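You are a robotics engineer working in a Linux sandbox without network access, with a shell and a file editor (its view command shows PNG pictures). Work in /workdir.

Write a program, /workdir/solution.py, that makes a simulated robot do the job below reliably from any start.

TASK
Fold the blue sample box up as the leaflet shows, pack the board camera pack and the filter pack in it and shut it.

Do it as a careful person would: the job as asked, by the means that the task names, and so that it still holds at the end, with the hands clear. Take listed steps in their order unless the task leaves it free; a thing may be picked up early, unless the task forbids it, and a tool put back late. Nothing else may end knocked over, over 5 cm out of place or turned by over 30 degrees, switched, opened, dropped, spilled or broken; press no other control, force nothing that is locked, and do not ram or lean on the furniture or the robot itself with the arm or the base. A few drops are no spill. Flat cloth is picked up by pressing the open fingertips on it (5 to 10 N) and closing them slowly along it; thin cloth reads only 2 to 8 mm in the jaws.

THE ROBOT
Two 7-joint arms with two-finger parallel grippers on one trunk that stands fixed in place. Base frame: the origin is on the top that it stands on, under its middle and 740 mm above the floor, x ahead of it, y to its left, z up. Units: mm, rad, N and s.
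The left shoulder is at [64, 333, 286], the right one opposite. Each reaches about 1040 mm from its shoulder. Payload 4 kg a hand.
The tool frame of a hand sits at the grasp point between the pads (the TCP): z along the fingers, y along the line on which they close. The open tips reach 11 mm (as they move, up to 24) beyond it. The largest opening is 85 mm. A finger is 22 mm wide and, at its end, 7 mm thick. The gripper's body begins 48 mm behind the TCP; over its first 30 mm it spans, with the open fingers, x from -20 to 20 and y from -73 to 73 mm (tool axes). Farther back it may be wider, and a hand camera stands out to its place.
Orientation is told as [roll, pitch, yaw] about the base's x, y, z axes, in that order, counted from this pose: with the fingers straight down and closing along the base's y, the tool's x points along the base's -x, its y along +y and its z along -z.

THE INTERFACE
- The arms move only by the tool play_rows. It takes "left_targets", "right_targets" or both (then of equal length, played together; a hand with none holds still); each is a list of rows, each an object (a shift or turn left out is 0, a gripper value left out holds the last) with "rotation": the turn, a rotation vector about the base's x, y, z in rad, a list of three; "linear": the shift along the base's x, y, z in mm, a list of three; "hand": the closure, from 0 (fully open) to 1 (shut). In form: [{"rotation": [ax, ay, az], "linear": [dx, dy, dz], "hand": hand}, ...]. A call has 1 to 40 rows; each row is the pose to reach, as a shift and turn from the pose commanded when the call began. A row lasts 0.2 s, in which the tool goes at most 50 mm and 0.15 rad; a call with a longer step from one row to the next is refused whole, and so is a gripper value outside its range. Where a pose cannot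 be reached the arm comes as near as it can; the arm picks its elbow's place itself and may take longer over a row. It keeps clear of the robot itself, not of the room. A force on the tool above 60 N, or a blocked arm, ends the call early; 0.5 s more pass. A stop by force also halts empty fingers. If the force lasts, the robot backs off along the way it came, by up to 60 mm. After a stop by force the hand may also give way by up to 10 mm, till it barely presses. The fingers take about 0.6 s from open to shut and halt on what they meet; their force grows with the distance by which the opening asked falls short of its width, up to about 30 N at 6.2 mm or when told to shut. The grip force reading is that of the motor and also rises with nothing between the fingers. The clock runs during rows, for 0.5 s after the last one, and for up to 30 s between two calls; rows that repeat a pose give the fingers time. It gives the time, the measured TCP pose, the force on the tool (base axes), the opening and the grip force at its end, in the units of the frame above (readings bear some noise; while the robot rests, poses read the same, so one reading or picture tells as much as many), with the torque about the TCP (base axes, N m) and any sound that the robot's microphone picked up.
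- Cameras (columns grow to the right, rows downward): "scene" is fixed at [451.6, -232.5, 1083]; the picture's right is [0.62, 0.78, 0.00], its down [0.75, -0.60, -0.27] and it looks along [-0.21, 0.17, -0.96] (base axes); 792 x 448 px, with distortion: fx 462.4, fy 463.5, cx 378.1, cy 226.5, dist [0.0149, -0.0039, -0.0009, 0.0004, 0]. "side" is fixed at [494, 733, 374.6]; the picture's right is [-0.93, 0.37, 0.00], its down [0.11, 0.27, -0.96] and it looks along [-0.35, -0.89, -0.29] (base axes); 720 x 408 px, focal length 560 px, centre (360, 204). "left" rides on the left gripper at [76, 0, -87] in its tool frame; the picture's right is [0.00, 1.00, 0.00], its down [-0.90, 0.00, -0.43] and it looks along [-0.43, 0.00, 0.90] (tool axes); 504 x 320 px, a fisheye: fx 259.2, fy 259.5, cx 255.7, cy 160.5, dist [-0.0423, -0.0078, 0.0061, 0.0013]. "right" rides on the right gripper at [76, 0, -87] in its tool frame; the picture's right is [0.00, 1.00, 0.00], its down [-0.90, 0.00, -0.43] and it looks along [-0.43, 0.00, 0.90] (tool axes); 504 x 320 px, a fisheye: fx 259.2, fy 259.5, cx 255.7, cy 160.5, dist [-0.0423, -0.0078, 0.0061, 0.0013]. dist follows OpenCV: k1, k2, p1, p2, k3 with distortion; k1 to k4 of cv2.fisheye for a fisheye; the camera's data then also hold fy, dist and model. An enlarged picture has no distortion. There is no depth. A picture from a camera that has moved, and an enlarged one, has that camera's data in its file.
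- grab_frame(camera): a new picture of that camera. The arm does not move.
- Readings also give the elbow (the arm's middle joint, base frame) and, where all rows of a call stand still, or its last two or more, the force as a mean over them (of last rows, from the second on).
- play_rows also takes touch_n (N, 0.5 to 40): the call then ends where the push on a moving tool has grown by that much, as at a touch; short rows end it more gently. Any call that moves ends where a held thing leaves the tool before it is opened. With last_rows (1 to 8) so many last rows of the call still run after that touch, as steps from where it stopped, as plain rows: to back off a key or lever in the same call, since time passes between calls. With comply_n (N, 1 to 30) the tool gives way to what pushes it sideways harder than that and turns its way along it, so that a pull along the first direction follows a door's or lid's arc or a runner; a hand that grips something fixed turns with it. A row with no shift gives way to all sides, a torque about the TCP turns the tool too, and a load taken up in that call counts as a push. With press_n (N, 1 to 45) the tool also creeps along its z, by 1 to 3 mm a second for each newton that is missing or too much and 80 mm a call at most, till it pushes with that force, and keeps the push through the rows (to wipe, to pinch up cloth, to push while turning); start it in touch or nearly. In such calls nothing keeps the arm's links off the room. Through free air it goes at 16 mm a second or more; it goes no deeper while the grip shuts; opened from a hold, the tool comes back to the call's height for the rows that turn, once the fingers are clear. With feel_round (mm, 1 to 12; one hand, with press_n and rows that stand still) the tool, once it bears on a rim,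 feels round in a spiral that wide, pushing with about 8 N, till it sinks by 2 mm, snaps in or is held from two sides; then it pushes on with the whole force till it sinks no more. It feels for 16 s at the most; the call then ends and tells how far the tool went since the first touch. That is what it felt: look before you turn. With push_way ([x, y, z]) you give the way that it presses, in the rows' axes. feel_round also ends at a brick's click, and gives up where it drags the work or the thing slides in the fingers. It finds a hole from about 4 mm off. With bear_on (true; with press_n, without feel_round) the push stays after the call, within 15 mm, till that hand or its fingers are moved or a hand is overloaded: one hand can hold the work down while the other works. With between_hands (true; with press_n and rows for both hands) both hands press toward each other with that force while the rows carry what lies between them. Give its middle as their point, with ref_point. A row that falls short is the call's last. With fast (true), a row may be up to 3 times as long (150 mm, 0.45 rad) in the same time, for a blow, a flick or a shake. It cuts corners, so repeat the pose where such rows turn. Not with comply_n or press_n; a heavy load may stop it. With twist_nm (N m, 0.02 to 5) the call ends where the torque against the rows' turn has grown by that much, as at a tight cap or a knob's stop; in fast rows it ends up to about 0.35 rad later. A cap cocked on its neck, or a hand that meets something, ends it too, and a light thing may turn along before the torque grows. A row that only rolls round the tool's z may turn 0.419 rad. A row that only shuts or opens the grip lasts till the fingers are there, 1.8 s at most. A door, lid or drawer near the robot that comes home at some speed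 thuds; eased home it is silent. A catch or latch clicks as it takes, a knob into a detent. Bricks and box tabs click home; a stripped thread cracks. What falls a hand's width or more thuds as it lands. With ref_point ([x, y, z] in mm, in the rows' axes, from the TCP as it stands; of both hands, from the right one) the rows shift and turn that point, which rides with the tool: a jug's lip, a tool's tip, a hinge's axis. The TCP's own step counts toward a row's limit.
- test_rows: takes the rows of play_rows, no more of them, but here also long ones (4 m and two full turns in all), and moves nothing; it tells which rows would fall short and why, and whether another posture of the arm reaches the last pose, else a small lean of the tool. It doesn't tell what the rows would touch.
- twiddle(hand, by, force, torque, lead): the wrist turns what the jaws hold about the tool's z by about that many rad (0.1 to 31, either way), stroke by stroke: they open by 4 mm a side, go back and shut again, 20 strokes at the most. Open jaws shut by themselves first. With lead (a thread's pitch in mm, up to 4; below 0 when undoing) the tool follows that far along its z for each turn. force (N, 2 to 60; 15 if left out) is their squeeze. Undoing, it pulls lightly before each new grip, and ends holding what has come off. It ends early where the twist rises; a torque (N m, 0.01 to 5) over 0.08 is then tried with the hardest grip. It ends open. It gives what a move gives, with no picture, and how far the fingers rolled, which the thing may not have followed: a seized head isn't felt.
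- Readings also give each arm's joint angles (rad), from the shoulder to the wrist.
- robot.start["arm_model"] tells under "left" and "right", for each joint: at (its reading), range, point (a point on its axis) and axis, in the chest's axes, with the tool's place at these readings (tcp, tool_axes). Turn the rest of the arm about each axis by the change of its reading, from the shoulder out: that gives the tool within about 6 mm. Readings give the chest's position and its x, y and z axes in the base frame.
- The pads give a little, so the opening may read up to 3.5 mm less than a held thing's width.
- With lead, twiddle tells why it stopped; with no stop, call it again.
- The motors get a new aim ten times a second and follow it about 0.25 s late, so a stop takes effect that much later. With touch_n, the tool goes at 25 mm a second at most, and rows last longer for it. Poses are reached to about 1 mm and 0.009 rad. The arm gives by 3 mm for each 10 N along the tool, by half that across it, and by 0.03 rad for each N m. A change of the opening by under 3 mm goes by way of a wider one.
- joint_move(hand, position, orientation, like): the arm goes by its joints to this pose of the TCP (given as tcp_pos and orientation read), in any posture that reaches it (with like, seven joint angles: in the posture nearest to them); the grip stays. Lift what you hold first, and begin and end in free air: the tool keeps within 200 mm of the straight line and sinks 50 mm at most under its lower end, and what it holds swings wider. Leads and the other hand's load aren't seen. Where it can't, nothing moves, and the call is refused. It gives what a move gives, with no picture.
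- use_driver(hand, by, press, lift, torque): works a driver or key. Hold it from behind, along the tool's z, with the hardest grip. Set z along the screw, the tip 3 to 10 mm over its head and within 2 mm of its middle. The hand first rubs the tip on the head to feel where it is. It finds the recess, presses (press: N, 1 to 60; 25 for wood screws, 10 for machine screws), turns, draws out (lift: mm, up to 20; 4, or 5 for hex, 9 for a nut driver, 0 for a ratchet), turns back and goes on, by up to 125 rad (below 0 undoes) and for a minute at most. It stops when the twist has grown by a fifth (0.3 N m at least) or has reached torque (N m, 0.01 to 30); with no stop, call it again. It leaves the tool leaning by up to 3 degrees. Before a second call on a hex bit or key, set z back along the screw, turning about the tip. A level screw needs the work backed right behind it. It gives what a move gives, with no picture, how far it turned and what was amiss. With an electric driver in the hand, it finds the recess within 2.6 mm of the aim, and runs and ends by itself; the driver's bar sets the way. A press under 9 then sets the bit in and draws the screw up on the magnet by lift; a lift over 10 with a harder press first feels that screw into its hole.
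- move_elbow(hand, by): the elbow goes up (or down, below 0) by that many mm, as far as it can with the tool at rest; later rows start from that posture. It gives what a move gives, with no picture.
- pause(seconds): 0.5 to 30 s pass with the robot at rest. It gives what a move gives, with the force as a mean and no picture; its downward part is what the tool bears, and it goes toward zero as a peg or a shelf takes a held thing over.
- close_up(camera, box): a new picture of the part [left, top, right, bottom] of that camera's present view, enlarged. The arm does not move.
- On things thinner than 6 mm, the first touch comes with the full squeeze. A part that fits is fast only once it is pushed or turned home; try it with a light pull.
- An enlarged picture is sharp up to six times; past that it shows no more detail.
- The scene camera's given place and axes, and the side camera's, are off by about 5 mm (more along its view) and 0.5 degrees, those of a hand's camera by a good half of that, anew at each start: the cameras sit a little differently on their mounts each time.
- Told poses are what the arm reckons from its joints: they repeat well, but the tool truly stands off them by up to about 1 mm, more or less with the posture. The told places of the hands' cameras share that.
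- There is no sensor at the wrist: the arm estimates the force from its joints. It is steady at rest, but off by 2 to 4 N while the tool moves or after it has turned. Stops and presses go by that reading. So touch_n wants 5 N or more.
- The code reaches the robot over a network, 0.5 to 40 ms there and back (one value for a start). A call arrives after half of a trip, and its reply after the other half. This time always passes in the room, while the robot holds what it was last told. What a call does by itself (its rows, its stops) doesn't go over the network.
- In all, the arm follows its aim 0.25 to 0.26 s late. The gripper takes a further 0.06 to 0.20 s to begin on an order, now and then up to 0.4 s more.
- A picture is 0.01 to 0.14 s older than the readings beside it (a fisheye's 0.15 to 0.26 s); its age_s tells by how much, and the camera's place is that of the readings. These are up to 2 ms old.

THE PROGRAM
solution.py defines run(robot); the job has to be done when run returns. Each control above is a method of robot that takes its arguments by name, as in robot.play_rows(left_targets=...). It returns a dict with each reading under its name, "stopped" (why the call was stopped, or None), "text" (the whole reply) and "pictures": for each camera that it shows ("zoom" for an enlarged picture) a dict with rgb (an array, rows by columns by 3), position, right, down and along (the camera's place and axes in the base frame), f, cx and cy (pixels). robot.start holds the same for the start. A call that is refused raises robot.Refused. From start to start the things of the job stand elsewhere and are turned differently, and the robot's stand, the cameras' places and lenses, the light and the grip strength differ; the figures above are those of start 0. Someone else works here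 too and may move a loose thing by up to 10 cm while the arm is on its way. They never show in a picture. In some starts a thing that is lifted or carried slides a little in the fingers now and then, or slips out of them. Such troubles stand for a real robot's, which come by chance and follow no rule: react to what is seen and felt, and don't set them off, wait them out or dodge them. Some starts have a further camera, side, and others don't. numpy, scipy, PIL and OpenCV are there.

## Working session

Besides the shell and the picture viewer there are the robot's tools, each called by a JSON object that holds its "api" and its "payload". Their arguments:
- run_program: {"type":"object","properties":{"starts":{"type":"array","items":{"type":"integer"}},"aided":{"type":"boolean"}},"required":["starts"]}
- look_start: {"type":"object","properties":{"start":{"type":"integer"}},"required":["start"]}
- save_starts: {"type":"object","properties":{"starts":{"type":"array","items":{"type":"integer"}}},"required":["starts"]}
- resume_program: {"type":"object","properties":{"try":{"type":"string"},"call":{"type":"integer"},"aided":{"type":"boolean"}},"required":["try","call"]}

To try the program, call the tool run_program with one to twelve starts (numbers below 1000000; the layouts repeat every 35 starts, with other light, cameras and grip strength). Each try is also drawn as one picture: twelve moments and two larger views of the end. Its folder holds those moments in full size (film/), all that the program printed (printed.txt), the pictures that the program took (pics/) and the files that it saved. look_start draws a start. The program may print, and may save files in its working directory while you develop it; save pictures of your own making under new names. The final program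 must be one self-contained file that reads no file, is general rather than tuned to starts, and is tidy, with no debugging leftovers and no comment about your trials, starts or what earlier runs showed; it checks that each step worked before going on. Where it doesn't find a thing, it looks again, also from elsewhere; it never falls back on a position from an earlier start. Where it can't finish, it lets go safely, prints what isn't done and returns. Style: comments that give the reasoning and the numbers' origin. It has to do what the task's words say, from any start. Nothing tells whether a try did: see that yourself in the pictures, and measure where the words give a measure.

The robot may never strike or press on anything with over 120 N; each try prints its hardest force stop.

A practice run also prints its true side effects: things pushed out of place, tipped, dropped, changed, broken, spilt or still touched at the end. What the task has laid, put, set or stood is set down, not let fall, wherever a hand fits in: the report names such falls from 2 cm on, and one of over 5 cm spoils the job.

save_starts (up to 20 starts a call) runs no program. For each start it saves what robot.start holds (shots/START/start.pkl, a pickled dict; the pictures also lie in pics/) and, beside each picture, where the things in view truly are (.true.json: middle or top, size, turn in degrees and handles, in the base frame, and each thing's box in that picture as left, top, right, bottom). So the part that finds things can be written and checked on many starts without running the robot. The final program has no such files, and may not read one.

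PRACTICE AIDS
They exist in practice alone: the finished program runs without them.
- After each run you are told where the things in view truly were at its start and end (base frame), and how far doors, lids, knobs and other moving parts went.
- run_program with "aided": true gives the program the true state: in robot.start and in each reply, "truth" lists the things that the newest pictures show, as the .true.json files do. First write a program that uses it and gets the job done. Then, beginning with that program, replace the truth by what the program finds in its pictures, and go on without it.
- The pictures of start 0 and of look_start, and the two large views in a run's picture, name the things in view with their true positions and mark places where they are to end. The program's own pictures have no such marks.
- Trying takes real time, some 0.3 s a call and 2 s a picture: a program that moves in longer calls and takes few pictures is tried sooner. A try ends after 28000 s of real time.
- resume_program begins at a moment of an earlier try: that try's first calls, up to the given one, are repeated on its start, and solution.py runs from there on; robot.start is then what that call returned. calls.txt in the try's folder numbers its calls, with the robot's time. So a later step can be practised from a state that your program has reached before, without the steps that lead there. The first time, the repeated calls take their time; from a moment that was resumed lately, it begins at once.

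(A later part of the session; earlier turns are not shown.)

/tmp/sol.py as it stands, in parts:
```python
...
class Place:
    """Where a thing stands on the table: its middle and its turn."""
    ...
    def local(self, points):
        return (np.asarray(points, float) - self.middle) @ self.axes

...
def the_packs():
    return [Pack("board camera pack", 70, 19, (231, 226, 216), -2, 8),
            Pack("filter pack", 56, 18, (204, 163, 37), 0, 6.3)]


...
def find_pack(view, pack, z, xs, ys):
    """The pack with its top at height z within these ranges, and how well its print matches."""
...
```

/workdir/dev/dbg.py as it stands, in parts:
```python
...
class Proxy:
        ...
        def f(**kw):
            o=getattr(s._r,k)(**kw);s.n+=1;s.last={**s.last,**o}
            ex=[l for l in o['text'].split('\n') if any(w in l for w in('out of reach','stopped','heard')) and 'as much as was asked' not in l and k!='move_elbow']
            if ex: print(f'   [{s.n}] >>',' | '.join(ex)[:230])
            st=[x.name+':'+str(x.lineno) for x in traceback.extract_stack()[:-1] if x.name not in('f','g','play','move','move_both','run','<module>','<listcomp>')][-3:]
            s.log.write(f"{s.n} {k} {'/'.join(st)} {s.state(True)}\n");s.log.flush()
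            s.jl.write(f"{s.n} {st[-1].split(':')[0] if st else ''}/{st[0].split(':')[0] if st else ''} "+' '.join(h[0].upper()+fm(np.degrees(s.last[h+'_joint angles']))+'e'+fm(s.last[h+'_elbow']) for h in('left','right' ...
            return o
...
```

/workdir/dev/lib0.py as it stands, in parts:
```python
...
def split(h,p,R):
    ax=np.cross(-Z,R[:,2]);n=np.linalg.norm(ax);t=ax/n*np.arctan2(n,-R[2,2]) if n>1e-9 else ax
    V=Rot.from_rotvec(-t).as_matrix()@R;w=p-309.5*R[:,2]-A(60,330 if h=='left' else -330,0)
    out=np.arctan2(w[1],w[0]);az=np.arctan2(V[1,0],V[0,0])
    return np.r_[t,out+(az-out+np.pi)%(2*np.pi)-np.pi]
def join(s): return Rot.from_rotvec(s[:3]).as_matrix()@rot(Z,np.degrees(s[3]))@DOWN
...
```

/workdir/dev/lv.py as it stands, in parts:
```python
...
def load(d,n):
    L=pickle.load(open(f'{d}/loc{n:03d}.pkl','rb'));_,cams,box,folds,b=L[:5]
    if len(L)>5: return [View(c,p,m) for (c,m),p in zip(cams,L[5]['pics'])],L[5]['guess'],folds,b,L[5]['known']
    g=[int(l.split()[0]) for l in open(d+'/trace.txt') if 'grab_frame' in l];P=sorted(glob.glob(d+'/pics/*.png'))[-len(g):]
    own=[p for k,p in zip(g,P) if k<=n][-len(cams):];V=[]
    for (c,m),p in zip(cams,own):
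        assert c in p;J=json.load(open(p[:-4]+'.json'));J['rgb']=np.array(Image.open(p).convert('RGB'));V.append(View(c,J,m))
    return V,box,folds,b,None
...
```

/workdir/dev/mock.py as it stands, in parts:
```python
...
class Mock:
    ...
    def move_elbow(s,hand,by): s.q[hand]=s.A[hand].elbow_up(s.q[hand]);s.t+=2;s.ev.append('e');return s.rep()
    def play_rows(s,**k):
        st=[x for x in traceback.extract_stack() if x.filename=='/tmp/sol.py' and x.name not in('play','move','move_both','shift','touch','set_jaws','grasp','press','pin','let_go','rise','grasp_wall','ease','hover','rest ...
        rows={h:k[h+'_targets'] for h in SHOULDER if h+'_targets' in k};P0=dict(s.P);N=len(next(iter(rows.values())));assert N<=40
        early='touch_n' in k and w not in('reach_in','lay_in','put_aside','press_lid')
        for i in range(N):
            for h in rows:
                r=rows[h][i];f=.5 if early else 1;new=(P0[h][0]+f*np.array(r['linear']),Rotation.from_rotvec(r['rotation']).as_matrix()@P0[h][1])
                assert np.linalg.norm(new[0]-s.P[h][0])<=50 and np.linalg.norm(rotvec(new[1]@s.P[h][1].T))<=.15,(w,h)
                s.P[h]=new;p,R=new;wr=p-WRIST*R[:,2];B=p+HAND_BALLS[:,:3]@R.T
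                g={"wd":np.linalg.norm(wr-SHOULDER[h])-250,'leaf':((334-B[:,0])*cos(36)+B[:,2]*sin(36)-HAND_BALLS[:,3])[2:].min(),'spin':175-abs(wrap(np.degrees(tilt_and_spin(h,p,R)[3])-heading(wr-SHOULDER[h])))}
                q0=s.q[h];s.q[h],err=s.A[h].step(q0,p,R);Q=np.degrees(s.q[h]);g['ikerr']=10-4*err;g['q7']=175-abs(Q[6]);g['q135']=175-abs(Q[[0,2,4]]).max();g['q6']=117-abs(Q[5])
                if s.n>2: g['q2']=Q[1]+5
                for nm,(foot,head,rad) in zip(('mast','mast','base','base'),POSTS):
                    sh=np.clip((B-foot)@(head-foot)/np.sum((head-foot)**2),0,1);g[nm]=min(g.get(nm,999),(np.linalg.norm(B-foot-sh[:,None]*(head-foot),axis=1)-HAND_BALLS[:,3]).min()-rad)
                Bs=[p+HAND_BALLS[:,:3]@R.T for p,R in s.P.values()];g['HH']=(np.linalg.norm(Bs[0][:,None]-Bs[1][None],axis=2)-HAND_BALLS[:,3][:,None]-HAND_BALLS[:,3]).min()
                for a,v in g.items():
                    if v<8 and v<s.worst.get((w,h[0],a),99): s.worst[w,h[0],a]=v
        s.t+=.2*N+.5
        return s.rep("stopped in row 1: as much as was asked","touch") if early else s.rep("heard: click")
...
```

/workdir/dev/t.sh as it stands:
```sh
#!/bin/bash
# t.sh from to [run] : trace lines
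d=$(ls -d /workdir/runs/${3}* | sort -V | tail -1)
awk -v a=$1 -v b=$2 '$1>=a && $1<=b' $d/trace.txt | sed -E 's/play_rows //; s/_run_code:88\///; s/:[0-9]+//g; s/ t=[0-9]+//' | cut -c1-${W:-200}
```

```bash
cd /workdir/runs; cat > ../dev/s.sh <<'E'
#!/bin/bash
# s.sh run : setbacks of a batch
for d in $(ls -d /workdir/runs/${1}* | sort -V); do echo "## $(basename $d)"; grep -E "Setback|  at \[|\] at \[|FAILED|GAVE|While|press_lid|steered|out of reach" $d/printed.txt | sed -E "s/ (F=90|F=89|[lr][fb]e=(90|89)|[lr]o=(90|89))//g; s/left hand out of reach, approached as far as the arm can: /L-oor /; s/right hand out of reach, approached as far as the arm can: /R-oor /; s/'//g" | cut -c1-${W:-210} | head -${N:-8}; done
E
chmod +x ../dev/s.sh; N=7 ../dev/s.sh 052
```

```text
## 052_start0
Setback: the tabs of a side wall did not click home
  [200] at [fold_side:1558] t=426 L(256 83 115) F(0 -0 0) o0 R(303 -55 58) F(1 2 5) o3 box(250 1 2)90,0 lfe=86 lbe=82 rt=70 ri=109 rw=1
Setback: the tabs of a side wall did not click home
  [269] at [fold_side:1558] t=537 L(264 84 57) F(0 1 2) o10 R(255 -84 114) F(-1 1 -2) o0 box(250 0 2)90,0 rt=81 ri=99 lt=70 li=108 lw=1
  steered t=795 box(267 41 2)90,0 rt=81 ri=98 lt=81 L=64 rw=92 lw=94 T=109
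  press_lid 60.4 t=804 box(268 40 2)91,0 rt=81 ri=98 lt=81 L=91 rw=92 lw=94 T=88
## 052_start1
Setback: the tabs of a side wall did not click home
  [211] at [fold_side:1558] t=459 L(256 83 115) F(-1 1 -2) o0 R(304 -55 58) F(-1 -1 -1) o3 box(251 1 2)90,0 lfe=87 lbe=82 rt=70 ri=108 rw=1
Setback: the box is not to be seen
  [233] at [fold_side:1543, hold:906, measure:943] t=492 L(320 149 244) F(-2 1 -1) o85 R(304 -55 58) F(1 0 0) o3 box(251 1 2)90,0 B=85 lfe=86 lbe=82 rt=70 ri=107 lw=1
Setback: the box is not to be seen
  [251] at [fold_side:1543, hold:906, measure:943] t=518 L(320 150 245) F(-1 1 -2) o85 R(304 -54 58) F(0 0 -1) o3 box(251 1 2)90,0 B=85 lfe=86 lbe=82 rt=70 ri=107 lw=1
Setback: the box is not to be seen
## 052_start2
Setback: the tabs of a side wall did not click home
  [282] at [fold_side:1558] t=588 L(263 85 56) F(0 -1 -1) o10 R(256 -84 114) F(-1 -1 -5) o0 box(250 0 2)90,0 lfe=87 lbe=83 rt=81 ri=99 lo=50 lt=51 li=57 rw=1 lw=1
  steered t=847 box(264 39 2)90,0 rt=82 ri=97 lt=81 L=66 rw=94 lw=95 T=106
  press_lid 79.0 t=858 box(265 39 2)90,0 B=90 rt=82 ri=97 lt=81 L=77 rw=94 lw=95 T=100
Setback: the lid met something on its way down
  [421] at [shut_lid:1760] t=858 L(283 141 81) F(-0 2 16) o44 R(308 5 161) F(-2 -0 -2) o44 box(265 39 2)90,0 B=90 rt=82 ri=97 lt=81 L=77 rw=94 lw=95 T=100
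  steered t=897 box(265 38 2)90,0 rt=83 ri=97 lt=81 L=78 rw=94 lw=95 T=100
## 052_start3
Setback: the left hand did not get hold of the filter pack
  [277] at [pack_in:1607, pick:1082, grasp:710] t=561 L(249 371 29) F(-2 0 -0) o0 R(360 -418 245) F(-1 -0 1) o85 box(249 1 2)90,0 B=86 rt=80 ri=99 lt=80 rw=1 lw=1
  steered t=735 box(266 39 2)90,0 rt=81 ri=98 lt=81 L=65 rw=93 lw=94 T=108
  press_lid 60.5 t=745 box(267 39 2)90,0 rt=81 ri=98 lt=81 L=92 rw=92 lw=94 T=88
## 052_start4
  steered t=736 box(264 38 2)90,0 rt=82 ri=97 lt=83 L=64 rw=93 lw=93 T=110
  press_lid 79.4 t=745 box(265 38 2)90,0 B=91 rt=82 ri=97 lt=83 L=76 rw=93 lw=93 T=101
Setback: the lid met something on its way down
  [356] at [shut_lid:1760] t=745 L(284 139 80) F(1 3 16) o46 R(308 4 161) F(-1 -2 0) o44 box(265 38 2)90,0 B=91 rt=82 ri=97 lt=83 L=76 rw=93 lw=93 T=101
  steered t=785 box(265 38 2)90,0 rt=82 ri=97 lt=83 L=77 rw=93 lw=93 T=100
  press_lid 78.8 t=795 box(265 37 2)90,0 B=91 rt=82 ri=97 lt=83 L=76 rw=94 lw=93 T=101
Setback: the lid met something on its way down
## 052_start6
Setback: the right hand did not get hold of the board camera pack
  [17] at [clear_table:1127, put_aside:1114, pick:1082, grasp:710] t=51 L(360 419 246) F(-1 -1 -4) o85 R(176 -230 28) F(-2 1 1) o0 box(192 81 2)113,0 
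Setback: the tabs of a side wall did not click home
  [256] at [fold_side:1558] t=527 L(265 85 57) F(1 2 1) o10 R(255 -83 115) F(0 2 0) o0 box(250 0 2)90,0 rt=81 ri=99 lt=70 li=109 lw=1
  steered t=782 box(265 39 2)90,0 rt=82 ri=97 lt=81 L=64 rw=94 lw=94 T=109
  press_lid 78.6 t=792 box(266 38 2)90,0 B=91 rt=82 ri=97 lt=81 L=76 rw=95 lw=94 T=101
Setback: the lid met something on its way down
## 052_start7
  steered t=692 box(265 40 2)90,0 rt=82 ri=97 lt=84 L=64 rw=92 lw=93 T=108
  press_lid 79.1 t=701 box(266 39 2)90,0 B=91 rt=82 ri=97 lt=84 L=76 rw=92 lw=93 T=101
Setback: the lid met something on its way down
  [332] at [shut_lid:1760] t=701 L(283 142 80) F(1 5 15) o46 R(310 6 160) F(1 -1 2) o44 box(266 39 2)90,0 B=91 rt=82 ri=97 lt=84 L=76 rw=92 lw=93 T=101
  steered t=737 box(266 37 2)90,0 rt=82 ri=97 lt=84 L=77 rw=92 lw=93 T=100
  press_lid 79.3 t=746 box(266 36 2)90,0 B=91 rt=82 ri=97 lt=84 L=76 rw=92 lw=93 T=101
Setback: the lid met something on its way down
## 052_start8
Setback: the right hand did not feel the table
  [33] at [raise_flat_front:1772, square_up:1269, push:1232, approach:1170, touch:716] t=80 L(360 420 245) F(1 -4 -4) o85 R(403 150 13) F(1 -0 1) o0 box(253 19 2)62,0 
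Setback: the right hand did not feel the table
  [43] at [raise_flat_front:1772, square_up:1269, push:1232, approach:1170, touch:716] t=103 L(360 420 245) F(0 -4 -4) o85 R(403 151 14) F(0 -1 -1) o0 box(253 19 2)62,0 
Setback: the right hand did not feel the table
  [54] at [raise_flat_front:1772, square_up:1269, push:1232, approach:1170, touch:716] t=126 L(360 420 245) F(-0 -4 -3) o85 R(403 150 14) F(-1 1 1) o0 box(253 19 2)62,0 
Setback: the right hand did not feel the table
## 052_start9
Setback: the tabs of a side wall did not click home
  [227] at [fold_side:1558] t=478 L(264 86 56) F(0 1 -1) o10 R(258 -83 115) F(1 0 2) o0 box(251 1 2)90,0 lfe=87 lbe=83 rt=81 ri=99 lo=49 lt=54 li=53 rw=1 lw=1
  steered t=736 box(266 39 2)89,0 rt=82 ri=97 lt=82 L=63 rw=93 lw=94 T=110
  press_lid 78.1 t=746 box(267 39 2)90,0 B=91 rt=82 ri=97 lt=82 L=76 rw=94 lw=94 T=100
Setback: the lid met something on its way down
  [370] at [shut_lid:1760] t=746 L(283 140 81) F(-0 2 18) o45 R(308 7 160) F(-0 0 0) o44 box(267 39 2)90,0 B=91 rt=82 ri=97 lt=82 L=76 rw=94 lw=94 T=100
  steered t=783 box(267 39 2)90,0 rt=83 ri=97 lt=82 L=77 rw=93 lw=94 T=100
## 052_start10
Setback: the tabs of a side wall did not click home
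  [199] at [fold_side:1558] t=439 L(257 86 115) F(-0 -2 3) o0 R(303 -54 59) F(-0 1 2) o3 box(250 0 2)90,0 lfe=88 lbe=82 rt=70 ri=108 rw=1
Setback: the tabs of a side wall did not click home
  [270] at [fold_side:1558] t=551 L(264 85 56) F(-0 -2 3) o10 R(257 -84 114) F(1 2 -2) o0 box(250 0 2)90,0 lfe=88 lbe=83 rt=82 ri=99 lo=51 lt=52 li=59 rw=1 lw=1
  steered t=805 box(265 39 2)90,0 rt=83 ri=96 lt=83 L=64 rw=94 lw=94 T=106
  press_lid 60.8 t=815 box(265 39 2)90,0 rt=83 ri=96 lt=83 L=91 rw=93 lw=94 T=89
## 052_start23
Setback: the right hand did not feel the table
  [123] at [raise_flat_front:1772, square_up:1269, drag:1177, approach:1170, touch:716] t=262 L(360 420 245) F(-3 2 -0) o85 R(-170 176 10) F(-1 0 1) o70 box(59 77 17)67,6 L=-2
   [127] >> R-oor row 4 (row 4: the arm would meet the robots body; short by 11.0 mm and 0.035 rad)
While backing off, the right hand cannot reach its place
   [128] >> R-oor row 1 (row 1: the arm would meet the robots body; short by 27.0 mm and 0.14 rad)
Setback: the right hand cannot reach its place
  [128] at [raise_flat_front:1772, square_up:1262, measure:935, hover:823, wait_at:835, move_both:694] t=269 L(358 406 245) F(-2 3 0) o85 R(-77 71 249) F(-1 -1 -1) o85 box(59 78 2)65,0 
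## 052_start31
  steered t=889 box(267 39 2)90,0 rt=82 ri=97 lt=82 L=64 rw=93 lw=94 T=109
  press_lid 79.6 t=898 box(267 39 2)90,0 B=91 rt=82 ri=97 lt=82 L=76 rw=93 lw=94 T=101
Setback: the lid met something on its way down
  [438] at [shut_lid:1760] t=898 L(283 140 82) F(-1 1 18) o44 R(309 4 161) F(0 -0 1) o44 box(267 39 2)90,0 B=91 rt=82 ri=97 lt=82 L=76 rw=93 lw=94 T=101
  steered t=936 box(268 39 2)90,0 rt=82 ri=97 lt=82 li=98 L=77 rw=93 lw=94 T=100
  press_lid 79.4 t=946 box(268 39 2)90,0 B=91 rt=82 ri=97 lt=82 L=76 rw=93 lw=94 T=101
Setback: the lid met something on its way down
```

```bash
cd /workdir/runs; for s in 0 3 10 2 4 6 7 9 31; do echo "$s: $(grep -E 'packed True' 052_start$s/printed.txt | tr -d '\n')"; done; grep -A12 "== make_room" 052_start4/printed.txt | cut -c1-150;  W=150 ../dev/t.sh 262 282 052_start4 | cut -c1-140
```

```text
0:   packed True (12.2 6.9) -90  packed True (43.2 7.2) -89  packed True (-16.8 3.0) -90
3:   packed True (11.2 4.3) 90  packed True (42.7 6.3) 93  packed True (-16.7 4.3) -90
10:   packed True (12.1 4.3) -90  packed True (44.5 4.5) -89  packed True (-16.9 5.1) 90
2:   packed True (13.1 1.2) 90  packed True (44.2 2.1) 92  packed True (-15.6 4.4) 89
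4:   packed True (9.7 6.1) -90  packed True (43.9 5.6) -90  packed True (-16.8 5.9) -91
6:   packed True (12.7 5.1) 90  packed True (43.6 4.8) 90  packed True (-17.5 4.8) -91
7:   packed True (12.4 3.9) 89  packed True (45.0 3.5) 89  packed True (-15.7 5.0) -91
9:   packed True (13.7 4.8) 90  packed True (45.4 4.8) 90  packed True (-17.0 4.4) -90
31:   packed True (13.6 5.9) 90  packed True (43.8 6.5) 91  packed True (-18.8 4.5) -91
[264] == make_room real1045 t=555 box(248 -1 2)90,0 rfe=90 lfe=90 ro=90 rt=82 ri=98 lo=90 lt=82 li=97 rw=1 lw=1
  [273] locate True (247.3 -0.4 89.6) err(-0.7 -0.4 -0.4) f48
  [273] spot board  True (242 44 -1) ('(242 44 13)', 0.0)
  packed True (43.9 5.6) -90
[273] == pack_in-17 real1061 t=570 box(248 0 2)90,0 rfe=90 lfe=90 ro=90 rt=82 ri=98 lo=90 lt=82 li=97 rw=1 lw=1
  [275] locate True (247.4 -0.5 89.6) err(-0.6 -0.5 -0.4) f47
  [275] spot filter False  ('(244 372 9)', 0.0)
  [275] spot filter True (245 371 0) ('(244 372 9)', 0.0)
  [278] spot filter True (244 371 0) ('(244 372 9)', 0.0)
  [289] locate True (247.3 -0.5 89.6) err(-0.7 -0.5 -0.4) f47
  [289] spot filter True (241 -17 -1) ('(241 -16 12)', 0.0)
  packed True (-16.8 5.9) -91
[289] == fold_wing1 real1096 t=601 box(248 0 2)90,0 rfe=90 lfe=90 ro=90 rt=82 ri=98 lo=90 lt=82 li=97 rw=1 lw=1
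262 move_elbow hover/wait_at/raise_elbow L(320 151 245) F(-1 -1 -0) o85 R(320 -150 244) F(1 1 0) o85 box(248 -1 2)90,0 rfe=90 lfe=90 ro=90 r
263 grab_frame pack_in/measure/look L(320 151 245) F(-1 -1 -0) o85 R(320 -150 244) F(1 1 0) o85 box(248 -1 2)90,0 rfe=90 lfe=90 ro=90 rt=82 
264 grab_frame pack_in/measure/look L(320 151 245) F(-1 -1 -0) o85 R(320 -150 244) F(1 1 0) o85 box(248 -1 2)90,0 rfe=90 lfe=90 ro=90 rt=82 
265 make_room/rest/wait_at L(320 151 245) F(-0 -1 -1) o85 R(360 -420 246) F(-1 0 1) o85 box(248 -1 2)90,0 F=90 B=86 rfe=90 rbe=89 ro=90 rt=8
266 move_elbow rest/wait_at/raise_elbow L(320 151 245) F(0 -1 -1) o85 R(360 -420 246) F(-1 0 -0) o85 box(248 -1 2)90,0 F=90 B=86 rfe=90 rbe=
267 see_through/make_room L(258 -32 57) F(1 -0 -1) o0 R(360 -419 246) F(-0 0 -0) o85 box(248 -1 2)90,0 F=90 B=86 rfe=90 lfe=90 lbe=89 rt=82 
268 see_through/make_room/reach_in L(249 -31 33) F(-1 -1 1) o0 R(360 -419 246) F(-0 0 -0) o85 box(248 -1 2)90,0 F=90 B=86 rfe=90 lfe=90 lbe=
269 see_through/make_room L(250 3 34) F(-0 1 0) o0 R(360 -419 246) F(-0 0 -0) o85 box(248 0 2)90,0 F=90 B=86 rfe=90 lfe=90 rbe=89 lbe=89 ro=
270 see_through/make_room L(288 3 137) F(-2 -0 -1) o0 R(360 -419 246) F(-0 0 -0) o85 box(248 0 2)90,0 F=90 B=86 rfe=90 lfe=90 ro=90 rt=82 ri
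271 measure/hover/wait_at L(320 151 245) F(-1 -1 -1) o85 R(320 -151 245) F(1 1 1) o85 box(248 0 2)90,0 rfe=90 lfe=90 ro=90 rt=82 ri=98 lo=90
272 grab_frame make_room/measure/look L(320 151 245) F(-1 -1 -1) o85 R(320 -151 245) F(1 1 1) o85 box(248 0 2)90,0 rfe=90 lfe=90 ro=90 rt=82
273 grab_frame make_room/measure/look L(320 151 245) F(-1 -1 -1) o85 R(320 -151 245) F(1 1 1) o85 box(248 0 2)90,0 rfe=90 lfe=90 ro=90 rt=82
274 grab_frame pack_in/measure/look L(320 151 245) F(-1 -1 -1) o85 R(320 -151 245) F(1 1 1) o85 box(248 0 2)90,0 rfe=90 lfe=90 ro=90 rt=82 r
275 grab_frame pack_in/measure/look L(320 151 245) F(-1 -1 -1) o85 R(320 -151 245) F(1 1 1) o85 box(248 0 2)90,0 rfe=90 lfe=90 ro=90 rt=82 r
276 pick/rest/wait_at L(320 151 245) F(0 -0 1) o85 R(361 -420 244) F(-0 1 1) o85 box(248 0 2)90,0 F=90 B=86 rfe=90 rbe=89 ro=90 rt=82 ri=98 
277 see_through/pack_in/pick L(287 372 132) F(-0 -0 2) o78 R(361 -421 245) F(-0 -0 2) o85 box(248 0 2)90,0 F=90 B=86 rfe=90 rbe=89 ro=90 rt=
278 grab_frame pack_in/pick/look L(287 372 132) F(-0 -0 2) o78 R(361 -421 245) F(-0 -0 2) o85 box(248 0 2)90,0 F=90 B=86 rfe=90 rbe=89 ro=90
279 see_through/pack_in/pick L(262 372 61) F(-0 -0 0) o78 R(361 -421 244) F(-0 -0 2) o85 box(248 0 2)90,0 F=90 B=86 rfe=90 rbe=89 ro=90 rt=8
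280 pack_in/pick/reach_in L(250 373 29) F(-0 -1 0) o78 R(361 -421 245) F(-0 0 2) o85 box(248 0 2)90,0 F=90 B=86 rfe=90 lfe=90 rbe=89 ro=90 r
281 pick/grasp/set_jaws L(250 372 29) F(-0 -1 0) o48 R(361 -421 245) F(-0 -0 2) o85 box(248 0 2)90,0 F=90 B=86 rfe=90 lfe=90 rbe=89 ro=90 rt
282 see_through/pack_in/lay_in L(247 -17 104) F(-1 -0 -1) o48 R(361 -421 245) F(-0 1 1) o85 box(248 0 2)90,0 F=90 B=86 lfe=90 lbe=89 rt=82 r
```

```bash
cd /workdir/dev; cat > t6.py <<'E'
from lv import *
for s in (0,3,10,2,4,6,7,9,31):
    d=f'/workdir/runs/052_start{s}';o=[]
    n0=pickle.load(open(d+'/st_fold_wing1.pkl','rb'))['n']
    for n in [k for k in sorted(int(f[-7:-4]) for f in glob.glob(d+'/loc*.pkl')) if k>=n0][:8]:
        V,box,folds,b,known=load(d,n);B=Place(*box);x,y=box[:2];P=the_packs()[0]
        pl,m=max((find_pack(v,P,22,(x-70,x+70),(y-90,y+90)) for v in V),key=lambda t:t[1])
        o.append(f'{n}:{B.local(pl.middle)[0]:.0f}' if m>.8 else f'{n}:-')
    print(s,' '.join(o))
E
python3 t6.py; W=150 ./t.sh 282 286 052_start4 | cut -c1-140;  W=150 ./t.sh 1 1000 052_start0 | grep lay_in | cut -c1-140
```

```text
0 343:48 345:47 350:- 362:- 370:46 382:47 384:46 400:47
3 302:48 306:48 313:47 325:47 333:47 345:47 347:47 362:48
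10 344:48 346:48 351:- 363:- 371:48 383:48 385:48 400:48
2 357:52 359:52 364:53 376:53 384:52 396:52 398:53 413:52
4 289:52 292:52 298:- 310:- 318:50 330:51 332:50 348:51
6 330:48 332:48 337:49 349:49 357:49 369:49 371:49 387:48
7 268:53 270:53 275:53 287:53 295:52 307:53 309:53 324:52
9 304:53 307:52 313:52 325:53 333:53 345:53 347:53 362:52
31 371:51 374:50 380:49 392:- 401:50 413:50 415:50 430:-
282 see_through/pack_in/lay_in L(247 -17 104) F(-1 -0 -1) o48 R(361 -421 245) F(-0 1 1) o85 box(248 0 2)90,0 F=90 B=86 lfe=90 lbe=89 rt=82 r
283 see_through/pack_in/lay_in L(247 -17 32) F(-1 1 4) o48 R(361 -421 245) F(0 1 1) o85 box(248 0 2)90,0 F=90 B=86 rfe=90 lfe=90 lbe=89 ro=9
284 pack_in/lay_in/set_jaws L(247 -16 32) F(-0 -1 -0) o54 R(361 -421 245) F(0 1 1) o85 box(248 0 2)90,0 F=90 B=86 rfe=90 lfe=90 lbe=89 ro=90
285 see_through/pack_in/lay_in L(285 -17 134) F(1 -1 0) o54 R(361 -421 245) F(0 1 1) o85 box(248 0 2)90,0 F=90 B=86 rfe=90 lfe=90 lbe=89 rt=
286 measure/hover/wait_at L(319 151 245) F(1 -0 0) o85 R(321 -152 245) F(-0 2 0) o85 box(248 0 2)90,0 rfe=90 lfe=90 ro=90 rt=82 ri=98 lo=90 
311 see_through/pack_in/lay_in L(360 420 245) F(1 1 0) o85 R(252 12 104) F(-1 -0 0) o48 box(253 0 2)90,0 F=90 B=85 rfe=90 rbe=89 ro=90 rt=81
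312 see_through/pack_in/lay_in L(360 420 245) F(1 2 1) o85 R(252 11 32) F(1 0 3) o48 box(253 0 2)90,0 F=90 B=85 rfe=90 lfe=90 rbe=89 lbe=89 
313 pack_in/lay_in/set_jaws L(361 420 245) F(1 2 1) o85 R(252 11 30) F(2 0 -1) o54 box(253 0 2)90,0 F=90 B=85 rfe=90 lfe=90 rbe=89 lbe=89 ro
314 see_through/pack_in/lay_in L(361 420 245) F(0 1 1) o85 R(290 11 134) F(1 1 -1) o54 box(253 0 2)90,0 F=90 B=85 rfe=90 lfe=90 ro=90 rt=81 
337 see_through/pack_in/lay_in L(252 -18 105) F(0 1 0) o48 R(359 -420 246) F(2 1 -0) o85 box(253 0 2)90,0 F=90 B=85 lfe=90 lbe=89 rt=81 ri=9
338 see_through/pack_in/lay_in L(252 -18 33) F(1 -3 2) o48 R(359 -420 246) F(2 1 -1) o85 box(253 0 2)90,0 F=90 B=85 rfe=90 lfe=90 lbe=89 ro=
339 pack_in/lay_in/set_jaws L(252 -18 33) F(1 -3 -2) o54 R(359 -420 246) F(2 1 -1) o85 box(253 0 2)90,0 F=90 B=85 rfe=90 lfe=90 lbe=89 ro=90
340 see_through/pack_in/lay_in L(290 -17 134) F(0 0 -3) o54 R(359 -420 246) F(2 1 -1) o85 box(253 0 2)90,0 F=90 B=85 rfe=90 lfe=90 lbe=89 rt
```

```bash
cd /workdir/runs; for s in 0 1 2 3 4 6 7 9 10 31; do python3 - $s <<'E'
import sys,re
s=sys.argv[1];out=[];side='r';heard={}
for l in open(f'052_start{s}/printed.txt'):
    m=re.match(r'\s+\[(\d+)\] >> heard: (.*)',l)
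    if m: heard[int(m[1])]='c'*m[2].count('click')
n1=int(re.search(r'\[(\d+)\] == fold_side-1',open(f'052_start{s}/printed.txt').read()+'[9999] == fold_side-1')[1]);prev=''
for l in open(f'052_start{s}/trace.txt'):
    w=l.split();n=int(w[0]);k='r' if n<=n1 else 'l'
    st=[x for x in ('bend_side','roll_side','seat_side','catch_side') if x in w[2]]
    if not st: continue
    g=lambda v:(re.search(rf' {k}{v}=(-?\d+)',l) or [0,'?'])[1]
    F=re.findall(r'F\((\S+) (\S+) (\S+)\)',l)[0 if k=='r' else 1]
    if st[0] in('bend_side','catch_side') and prev!=st[0]: out.append(f'\n{s:>2}{k} {st[0][:4]}')
    if st[0]!=prev and st[0] in('roll_side','seat_side'): out.append('|')
    prev=st[0]
    if st[0]=='seat_side' and float(F[2])<6 and n not in heard: continue
    if st[0] in('bend_side','catch_side') and g('t') in('?','1','2'): continue
    out.append(f"{g('t')}/{g('i')}"+(f'({F[2]}N)' if abs(float(F[2]))>9 else '')+heard.get(n,''))
print(' '.join(out),end='')
E
done; echo
```

```text
 0r bend 7/6 80/14 87/28 91/26 | 93/35 86/79(14N) 79/90(33N) 70/109 | 70/109(17N) 70/108(25N) 70/108(32N) 
 0r catc 70/108 52/64 | 61/73 71/104 70/110(19N) 73/106 | 81/98(13N)cc 
 0l bend 7/6 84/10 94/18 95/18 | 96/31 90/73(10N) 83/84(30N) 70/109 | 70/108(12N) 70/108(24N) 70/108(26N) 
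 0l catc 70/107 55/64 | 61/70 73/99 74/98 75/105(16N) 76/104 | 81/98(13N)cc
 1r bend 7/6 83/11 89/24 92/23 | 94/32 91/73 77/92(30N) 70/109 | 70/108(13N) 70/108(18N) 70/108(28N)
 2r bend 6/6 80/15 87/30 90/29 | 92/37 84/82 74/97(27N) 77/102 | 81/98(14N)cc 
 2l bend 7/6 85/10 98/14 99/14 | 98/28 91/72(11N) 86/79(29N) 73/99 | 74/98(14N) 53/66(18N) 50/69(27N) 
 2l catc 51/57 51/57 | 66/65 79/90 80/100(22N)cc 80/99 | 80/99(10N)
 3r bend 7/6 80/13 87/30 90/28 | 93/36 84/82 73/107(29N) 76/104 | 81/98(15N)cc 
 3l bend 8/7 89/10 96/17 98/17 | 99/30 89/75(12N) 80/100(29N)cc 80/99 | 80/99(13N)
 4r bend 7/7 83/13 88/25 90/24 | 92/34 87/78(11N) 80/100(19N)cc 80/99 | 81/98(10N) 
 4l bend 6/6 85/10 96/15 98/16 | 98/29 87/78(11N) 82/98(14N)cc 82/97 | 82/97(15N)
 6r bend 7/6 75/20 81/36 88/31 | 90/38 84/82 81/99(13N)cc 81/98 | 81/98(11N) 
 6l bend 7/6 86/10 94/18 96/18 | 97/30 90/74(11N) 80/89(32N) 70/109 | 70/109(17N) 70/109(24N) 70/109(33N) 
 6l catc 70/108 70/108 | 61/70 77/93 81/100(13N)cc 81/98 | 81/98(14N)
 7r bend 7/6 80/15 87/30 90/29 | 92/36 85/82 81/99(10N)cc 82/98 | 82/98(11N) 
 7l bend 6/6 87/10 96/17 98/17 | 98/30 88/76(11N) 76/95(30N) 79/100 | 84/96(14N)cc
 9r bend 7/6 82/13 88/28 91/27 | 94/35 85/81 81/100(18N)cc 81/98 | 81/98(16N) 
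 9l bend 7/6 84/10 97/14 98/13 | 99/28 91/72(11N) 86/80(29N) 74/98 | 60/59(16N) 58/61(21N) 54/66(28N) 
 9l catc 54/53 54/53 | 68/63 76/94 81/100(17N)cc 81/98 | 81/98(17N)
10r bend 7/7 86/10 92/22(10N) 95/21 | 98/31 89/75(11N) 77/93(28N) 70/109 | 70/108(18N) 70/108(27N) 70/108(34N) 
10r catc 70/107 70/107 | 70/107 74/98 70/110 80/100cc 81/99 | 81/99(16N) 
10l bend 8/7 86/10 98/16 98/16 | 99/29 93/70 82/86(30N) 72/102 | 72/101(15N) 73/100(24N) 52/66(24N) 
10l catc 52/59 52/59 | 59/72 76/94 80/100(15N)cc 80/99 | 82/97(13N)
31r bend 7/7 80/14 87/29 91/28 | 92/37 86/79(12N) 82/99(21N)cc 82/98 | 82/98(14N) 
31l bend 8/7 86/10 96/15 98/15 | 98/30 87/78 73/100(26N) 79/100 | 80/99(13N)cc
```

```bash
cd /workdir/runs; f(){ grep -E "bend_side|roll_side|seat_side|catch_side" 052_start$1/trace.txt | sed -E 's/play_rows //; s/see_through:[0-9]+\///; s/fold_side:[0-9]+\///; s/:[0-9]+//g; s/ R\([^)]*\) F\([^)]*\) o[0-9]+//; s/ (lfe|lbe|rw|lw|rfe|rbe)=-?[0-9]+//g' | sed -n "$2"; }; f 0 '3,12p'; f 0 '22,32p'; grep -v '^ *$' 051_start0/printed.txt | cut -c1-190 | sed -E 's/ R\([^)]*\) F\([^)]*\) o[0-9]+//'
```

```text
182 bend_side t=402 L(260 91 87) F(1 0 7) o50 box(250 -1 2)90,0 F=90 ro=90 rt=80 ri=14
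183 bend_side t=403 L(260 91 80) F(-2 1 8) o50 box(250 -1 2)90,0 F=90 B=83 ro=90 rt=87 ri=28
184 pause bend_side/wait t=406 L(260 91 79) F(-2 2 6) o50 box(250 -1 2)90,0 F=90 B=84 ro=90 rt=91 ri=26
185 roll_side t=407 L(260 66 54) F(0 -0 3) o50 box(250 0 2)90,0 F=90 B=84 ro=90 rt=93 ri=35
186 roll_side t=409 L(260 80 44) F(-2 -5 14) o21 box(250 0 2)90,0 F=90 B=85 ro=89 rt=86 ri=79
187 roll_side t=411 L(261 82 44) F(-2 -2 33) o18 box(250 1 2)90,0 F=90 B=85 ro=89 rt=79 ri=90
188 roll_side/set_jaws t=413 L(260 83 45) F(0 -1 1) o24 box(250 0 2)90,0 F=90 B=85 ro=90 rt=70 ri=109
189 seat_side t=414 L(256 83 104) F(-0 1 -1) o24 box(250 0 2)90,0 F=90 ro=90 rt=70 ri=109
190 seat_side t=415 L(256 83 98) F(-0 1 0) o0 box(250 0 2)90,0 F=90 B=85 ro=90 rt=70 ri=109
191 seat_side t=417 L(257 83 91) F(-1 0 17) o0 box(250 0 2)90,0 F=90 B=85 ro=90 rt=70 ri=109
225 catch_side t=465 L(256 110 49) F(-0 -1 2) o85 box(250 3 2)90,0 F=90 B=85 ro=90 rt=70 ri=108
226 catch_side t=467 L(259 77 82) F(-1 1 3) o55 box(250 2 2)90,0 F=90 B=85 ro=88 rt=52 ri=64
227 roll_side t=469 L(260 70 54) F(-0 1 2) o50 box(250 2 2)90,0 F=90 B=84 ro=86 rt=61 ri=73
228 roll_side t=471 L(260 86 39) F(0 -2 1) o16 box(250 3 2)90,0 F=90 B=84 ro=90 rt=71 ri=104
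229 roll_side t=473 L(261 88 38) F(-1 -1 19) o9 box(250 3 2)90,0 F=90 B=84 ro=90 rt=70 ri=110
230 roll_side/set_jaws t=475 L(261 88 38) F(2 -0 -0) o24 box(250 2 2)90,0 F=90 B=84 ro=90 rt=73 ri=106
231 seat_side t=476 L(256 87 104) F(-1 -1 0) o24 box(250 2 2)90,0 F=90 ro=90 rt=73 ri=106
232 seat_side t=477 L(257 87 98) F(-1 0 1) o0 box(250 2 2)90,0 F=90 ro=90 rt=74 ri=106
233 seat_side t=479 L(256 86 90) F(-1 -2 13) o0 box(250 2 2)90,0 F=90 B=84 ro=90 rt=81 ri=98
234 seat_side t=480 L(256 87 115) F(1 -0 -0) o0 box(250 2 2)90,0 F=90 ro=90 rt=81 ri=98
249 bend_side t=508 L(264 84 56) F(-2 -1 -1) o10 box(250 0 2)90,0 F=90 B=84 ro=90 rt=81 ri=99 lo=19 lt=1 li=1
[0] start      t=396 L(360 419 245) F(-2 -0 -0) o84  box (250.0 2.0 2.0) B=82.8 rfe=86.5 rbe=81.4 ro=21.6 lo=0.5 lt=-0.2 li=0.1
[2] up         t=402 L(258 123 136) F(1 -0 3) o50  box (250.0 2.0 2.0) B=81.4 rfe=89.2 rbe=88.5 ro=85.5 rt=7.7 ri=6.9 lo=0.5 lt=-0.2
[3] level      t=404 L(259 94 86) F(-3 1 6) o50  box (250.0 1.0 2.0) rfe=89.5 rbe=89.4 ro=89.4 rt=77.1 ri=18.1 lo=0.5 lt=-0.2
[4] z62        t=405 L(259 94 84) F(-3 0 6) o50  box (250.0 1.0 2.0) rfe=89.4 rbe=89.3 ro=89.2 rt=81.5 ri=21.5 lo=0.4 lt=-0.2
[5] z59        t=406 L(259 93 81) F(-3 -1 7) o50  box (250.0 1.0 2.0) B=82.5 rfe=89.4 rbe=89.3 ro=89.1 rt=85.4 ri=25.0 lo=0.4 lt=-0.2
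[6] z56        t=406 L(259 93 78) F(-3 -1 7) o50  box (250.0 2.0 2.0) B=83.0 rfe=89.4 rbe=89.3 ro=89.0 rt=87.7 ri=30.7 lo=0.4 lt=-0.2
[7] held       t=410 L(259 94 78) F(-2 -1 6) o50  box (250.0 2.0 2.0) B=84.0 rfe=89.4 rbe=89.3 ro=89.0 rt=91.5 ri=29.2 lo=0.4 lt=-0.2
[8] out        t=411 L(259 68 75) F(0 -1 1) o50  box (250.0 1.0 2.0) B=84.2 rfe=89.7 rbe=89.8 ro=90.2 rt=86.9 ri=20.9 lo=0.4
[9] down       t=412 L(259 68 54) F(-2 -3 3) o50  box (250.0 2.0 2.0) B=84.3 rfe=89.8 rbe=89.8 ro=90.3 rt=92.5 ri=36.1 lo=0.4
[10] narrow43   t=412 L(259 72 48) F(-2 -3 4) o43  box (250.0 2.0 2.0) B=84.6 rfe=89.7 rbe=89.7 ro=90.2 rt=93.8 ri=45.2 lo=0.4
[11] narrow36   t=414 L(260 75 44) F(-3 -3 3) o37  box (251.0 2.0 2.0) B=84.9 rfe=89.5 rbe=89.5 ro=89.8 rt=94.5 ri=54.3 lo=0.4 lt=-0.2
[12] narrow29   t=415 L(259 78 41) F(-1 -3 4) o29  box (250.0 2.0 2.0) B=85.1 rfe=89.5 rbe=89.4 ro=89.7 rt=95.4 ri=63.1 lo=0.4 lt=-0.2
[13] narrow22   t=416 L(260 80 41) F(-3 -6 6) o25  box (251.0 2.0 2.0) B=85.2 rfe=89.4 rbe=89.4 ro=89.1 rt=94.7 ri=67.1 lo=0.4 lt=-0.2
[14] narrow16   t=417 L(260 83 42) F(-2 -4 9) o21  box (251.0 3.0 2.0) B=85.2 rfe=89.4 rbe=89.3 ro=88.9 rt=83.4 ri=83.3 lo=0.4 lt=-0.2
[15] pinch      t=419 L(260 87 41) F(-2 -2 10) o10  box (251.0 2.0 2.0) B=85.1 rfe=89.5 rbe=89.5 ro=89.7 rt=78.3 ri=102.0 lo=0.4 lt=-0.2
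7.9 9.6
   [16] >> heard: click, click
[16] down11     t=420 L(260 87 39) F(-3 -2 16) o10  box (251.0 2.0 2.0) B=85.1 rfe=89.5 rbe=89.5 ro=89.8 rt=80.3 ri=100.0 lo=0.4 lt=-0.2
[17] down8      t=421 L(260 87 37) F(-3 -1 17) o10  box (251.0 2.0 2.0) B=85.1 rfe=89.5 rbe=89.5 ro=89.9 rt=80.4 ri=100.0 lo=0.4 lt=-0.2
[18] open       t=423 L(260 87 37) F(-1 -1 2) o24  box (251.0 2.0 2.0) B=85.1 rfe=89.5 rbe=89.4 ro=89.6 rt=80.5 ri=98.7 lo=0.4 lt=-0.2
[22] seat       t=428 L(256 85 115) F(-2 -2 1) o0  box (251.0 2.0 2.0) rfe=89.5 rbe=89.4 ro=89.6 rt=80.6 ri=98.6 lo=0.4 lt=-0.2
```

```bash
cd /workdir/runs; grep -A14 -m1 "Setback" 052_start1/printed.txt | grep locate | cut -c1-120; for s in 0 2 3 4 6 7 9 10 31; do echo "$s: $(grep locate 052_start$s/printed.txt | sed -E 's/.*locate (T|F).* f([0-9]+)/\1\2/; s/T//' | tr '\n' ' ')"; done; cd ../dev; python3 lv.py 052_start1/ "[222,227,232]" 2>&1 | tail -5; ls ../runs/052_start1/loc2*
```

```text
  [224] locate True (249.9 0.7 89.5) err(-0.1 -0.3 -0.5) f43
  [229] locate False (250.0 0.0 90.0) err(-1.0 -1.0 0.0) f1
  [233] locate False (250.0 0.0 90.0) err(-1.0 -1.0 0.0) f1
  [242] locate True (250.0 0.5 89.4) err(-1.0 -0.5 -0.6) f41
  [247] locate False (250.0 0.0 90.0) err(-1.0 -1.0 0.0) f1
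  [251] locate False (250.0 0.0 90.0) err(-1.0 -1.0 0.0) f1
  [260] locate True (250.0 0.9 89.4) err(-1.0 -0.1 -0.6) f47
  [265] locate False (250.0 0.0 90.0) err(0.0 0.0 0.0) f0
  [270] locate False (250.0 0.0 90.0) err(0.0 0.0 0.0) f3
0: 505 227 236 232 442 102 58 19 17 36 21 20 21 17 20 46 F4 22 48 30 20 46 41 47 46 43 42 57 55 46 53 48 32 48 
2: 296 125 174 163 177 175 202 205 233 441 104 52 21 18 38 18 21 19 20 19 62 29 18 44 46 46 47 45 49 55 46 52 55 53 33 39 30 40 27 44 25 43 28 
3: 553 247 230 449 231 240 238 464 101 56 23 23 35 18 23 18 19 20 62 44 44 43 45 44 43 43 52 52 45 53 48 34 56 
4: 517 216 222 229 228 440 93 51 17 20 38 19 18 18 18 18 59 49 47 48 47 47 49 52 54 53 54 51 33 55 26 53 27 51 28 51 28 
6: 567 237 230 235 442 102 56 20 19 35 18 21 17 18 19 60 30 30 49 47 51 50 51 49 53 53 55 55 55 34 51 29 50 29 51 30 52 29 
7: 552 247 241 236 452 97 57 19 23 33 20 18 21 20 23 60 48 45 42 44 46 44 38 50 54 54 54 32 52 29 46 30 47 27 48 30 
9: 529 226 218 231 437 98 55 20 20 33 19 20 18 20 19 57 32 30 48 47 48 52 50 49 53 53 51 53 54 33 49 28 50 27 52 29 53 27 
10: 535 241 231 241 456 103 55 17 19 35 21 20 19 19 20 41 F0 15 61 33 33 50 48 51 47 51 50 54 54 53 53 54 32 56 
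31: 370 143 209 157 190 182 163 133 150 178 190 209 228 228 429 98 53 20 20 36 18 18 19 17 19 60 45 47 47 47 49 48 59 51 52 53 55 34 43 27 44 25 45 29 45 27 
                        ~~~~^^^^^
  File "/workdir/dev/lv.py", line 7, in load
    L=pickle.load(open(f'{d}/loc{n:03d}.pkl','rb'));_,cams,box,folds,b=L[:5]
                  ~~~~^^^^^^^^^^^^^^^^^^^^^^^^^^^^
NotADirectoryError: [Errno 20] Not a directory: '/workdir/runs/052_start1/loc185.pkl/loc222.pkl'
../runs/052_start1/loc224.pkl
../runs/052_start1/loc229.pkl
../runs/052_start1/loc233.pkl
../runs/052_start1/loc242.pkl
../runs/052_start1/loc247.pkl
../runs/052_start1/loc251.pkl
../runs/052_start1/loc260.pkl
../runs/052_start1/loc265.pkl
../runs/052_start1/loc270.pkl
../runs/052_start1/loc281.pkl
../runs/052_start1/loc286.pkl
../runs/052_start1/loc291.pkl
```

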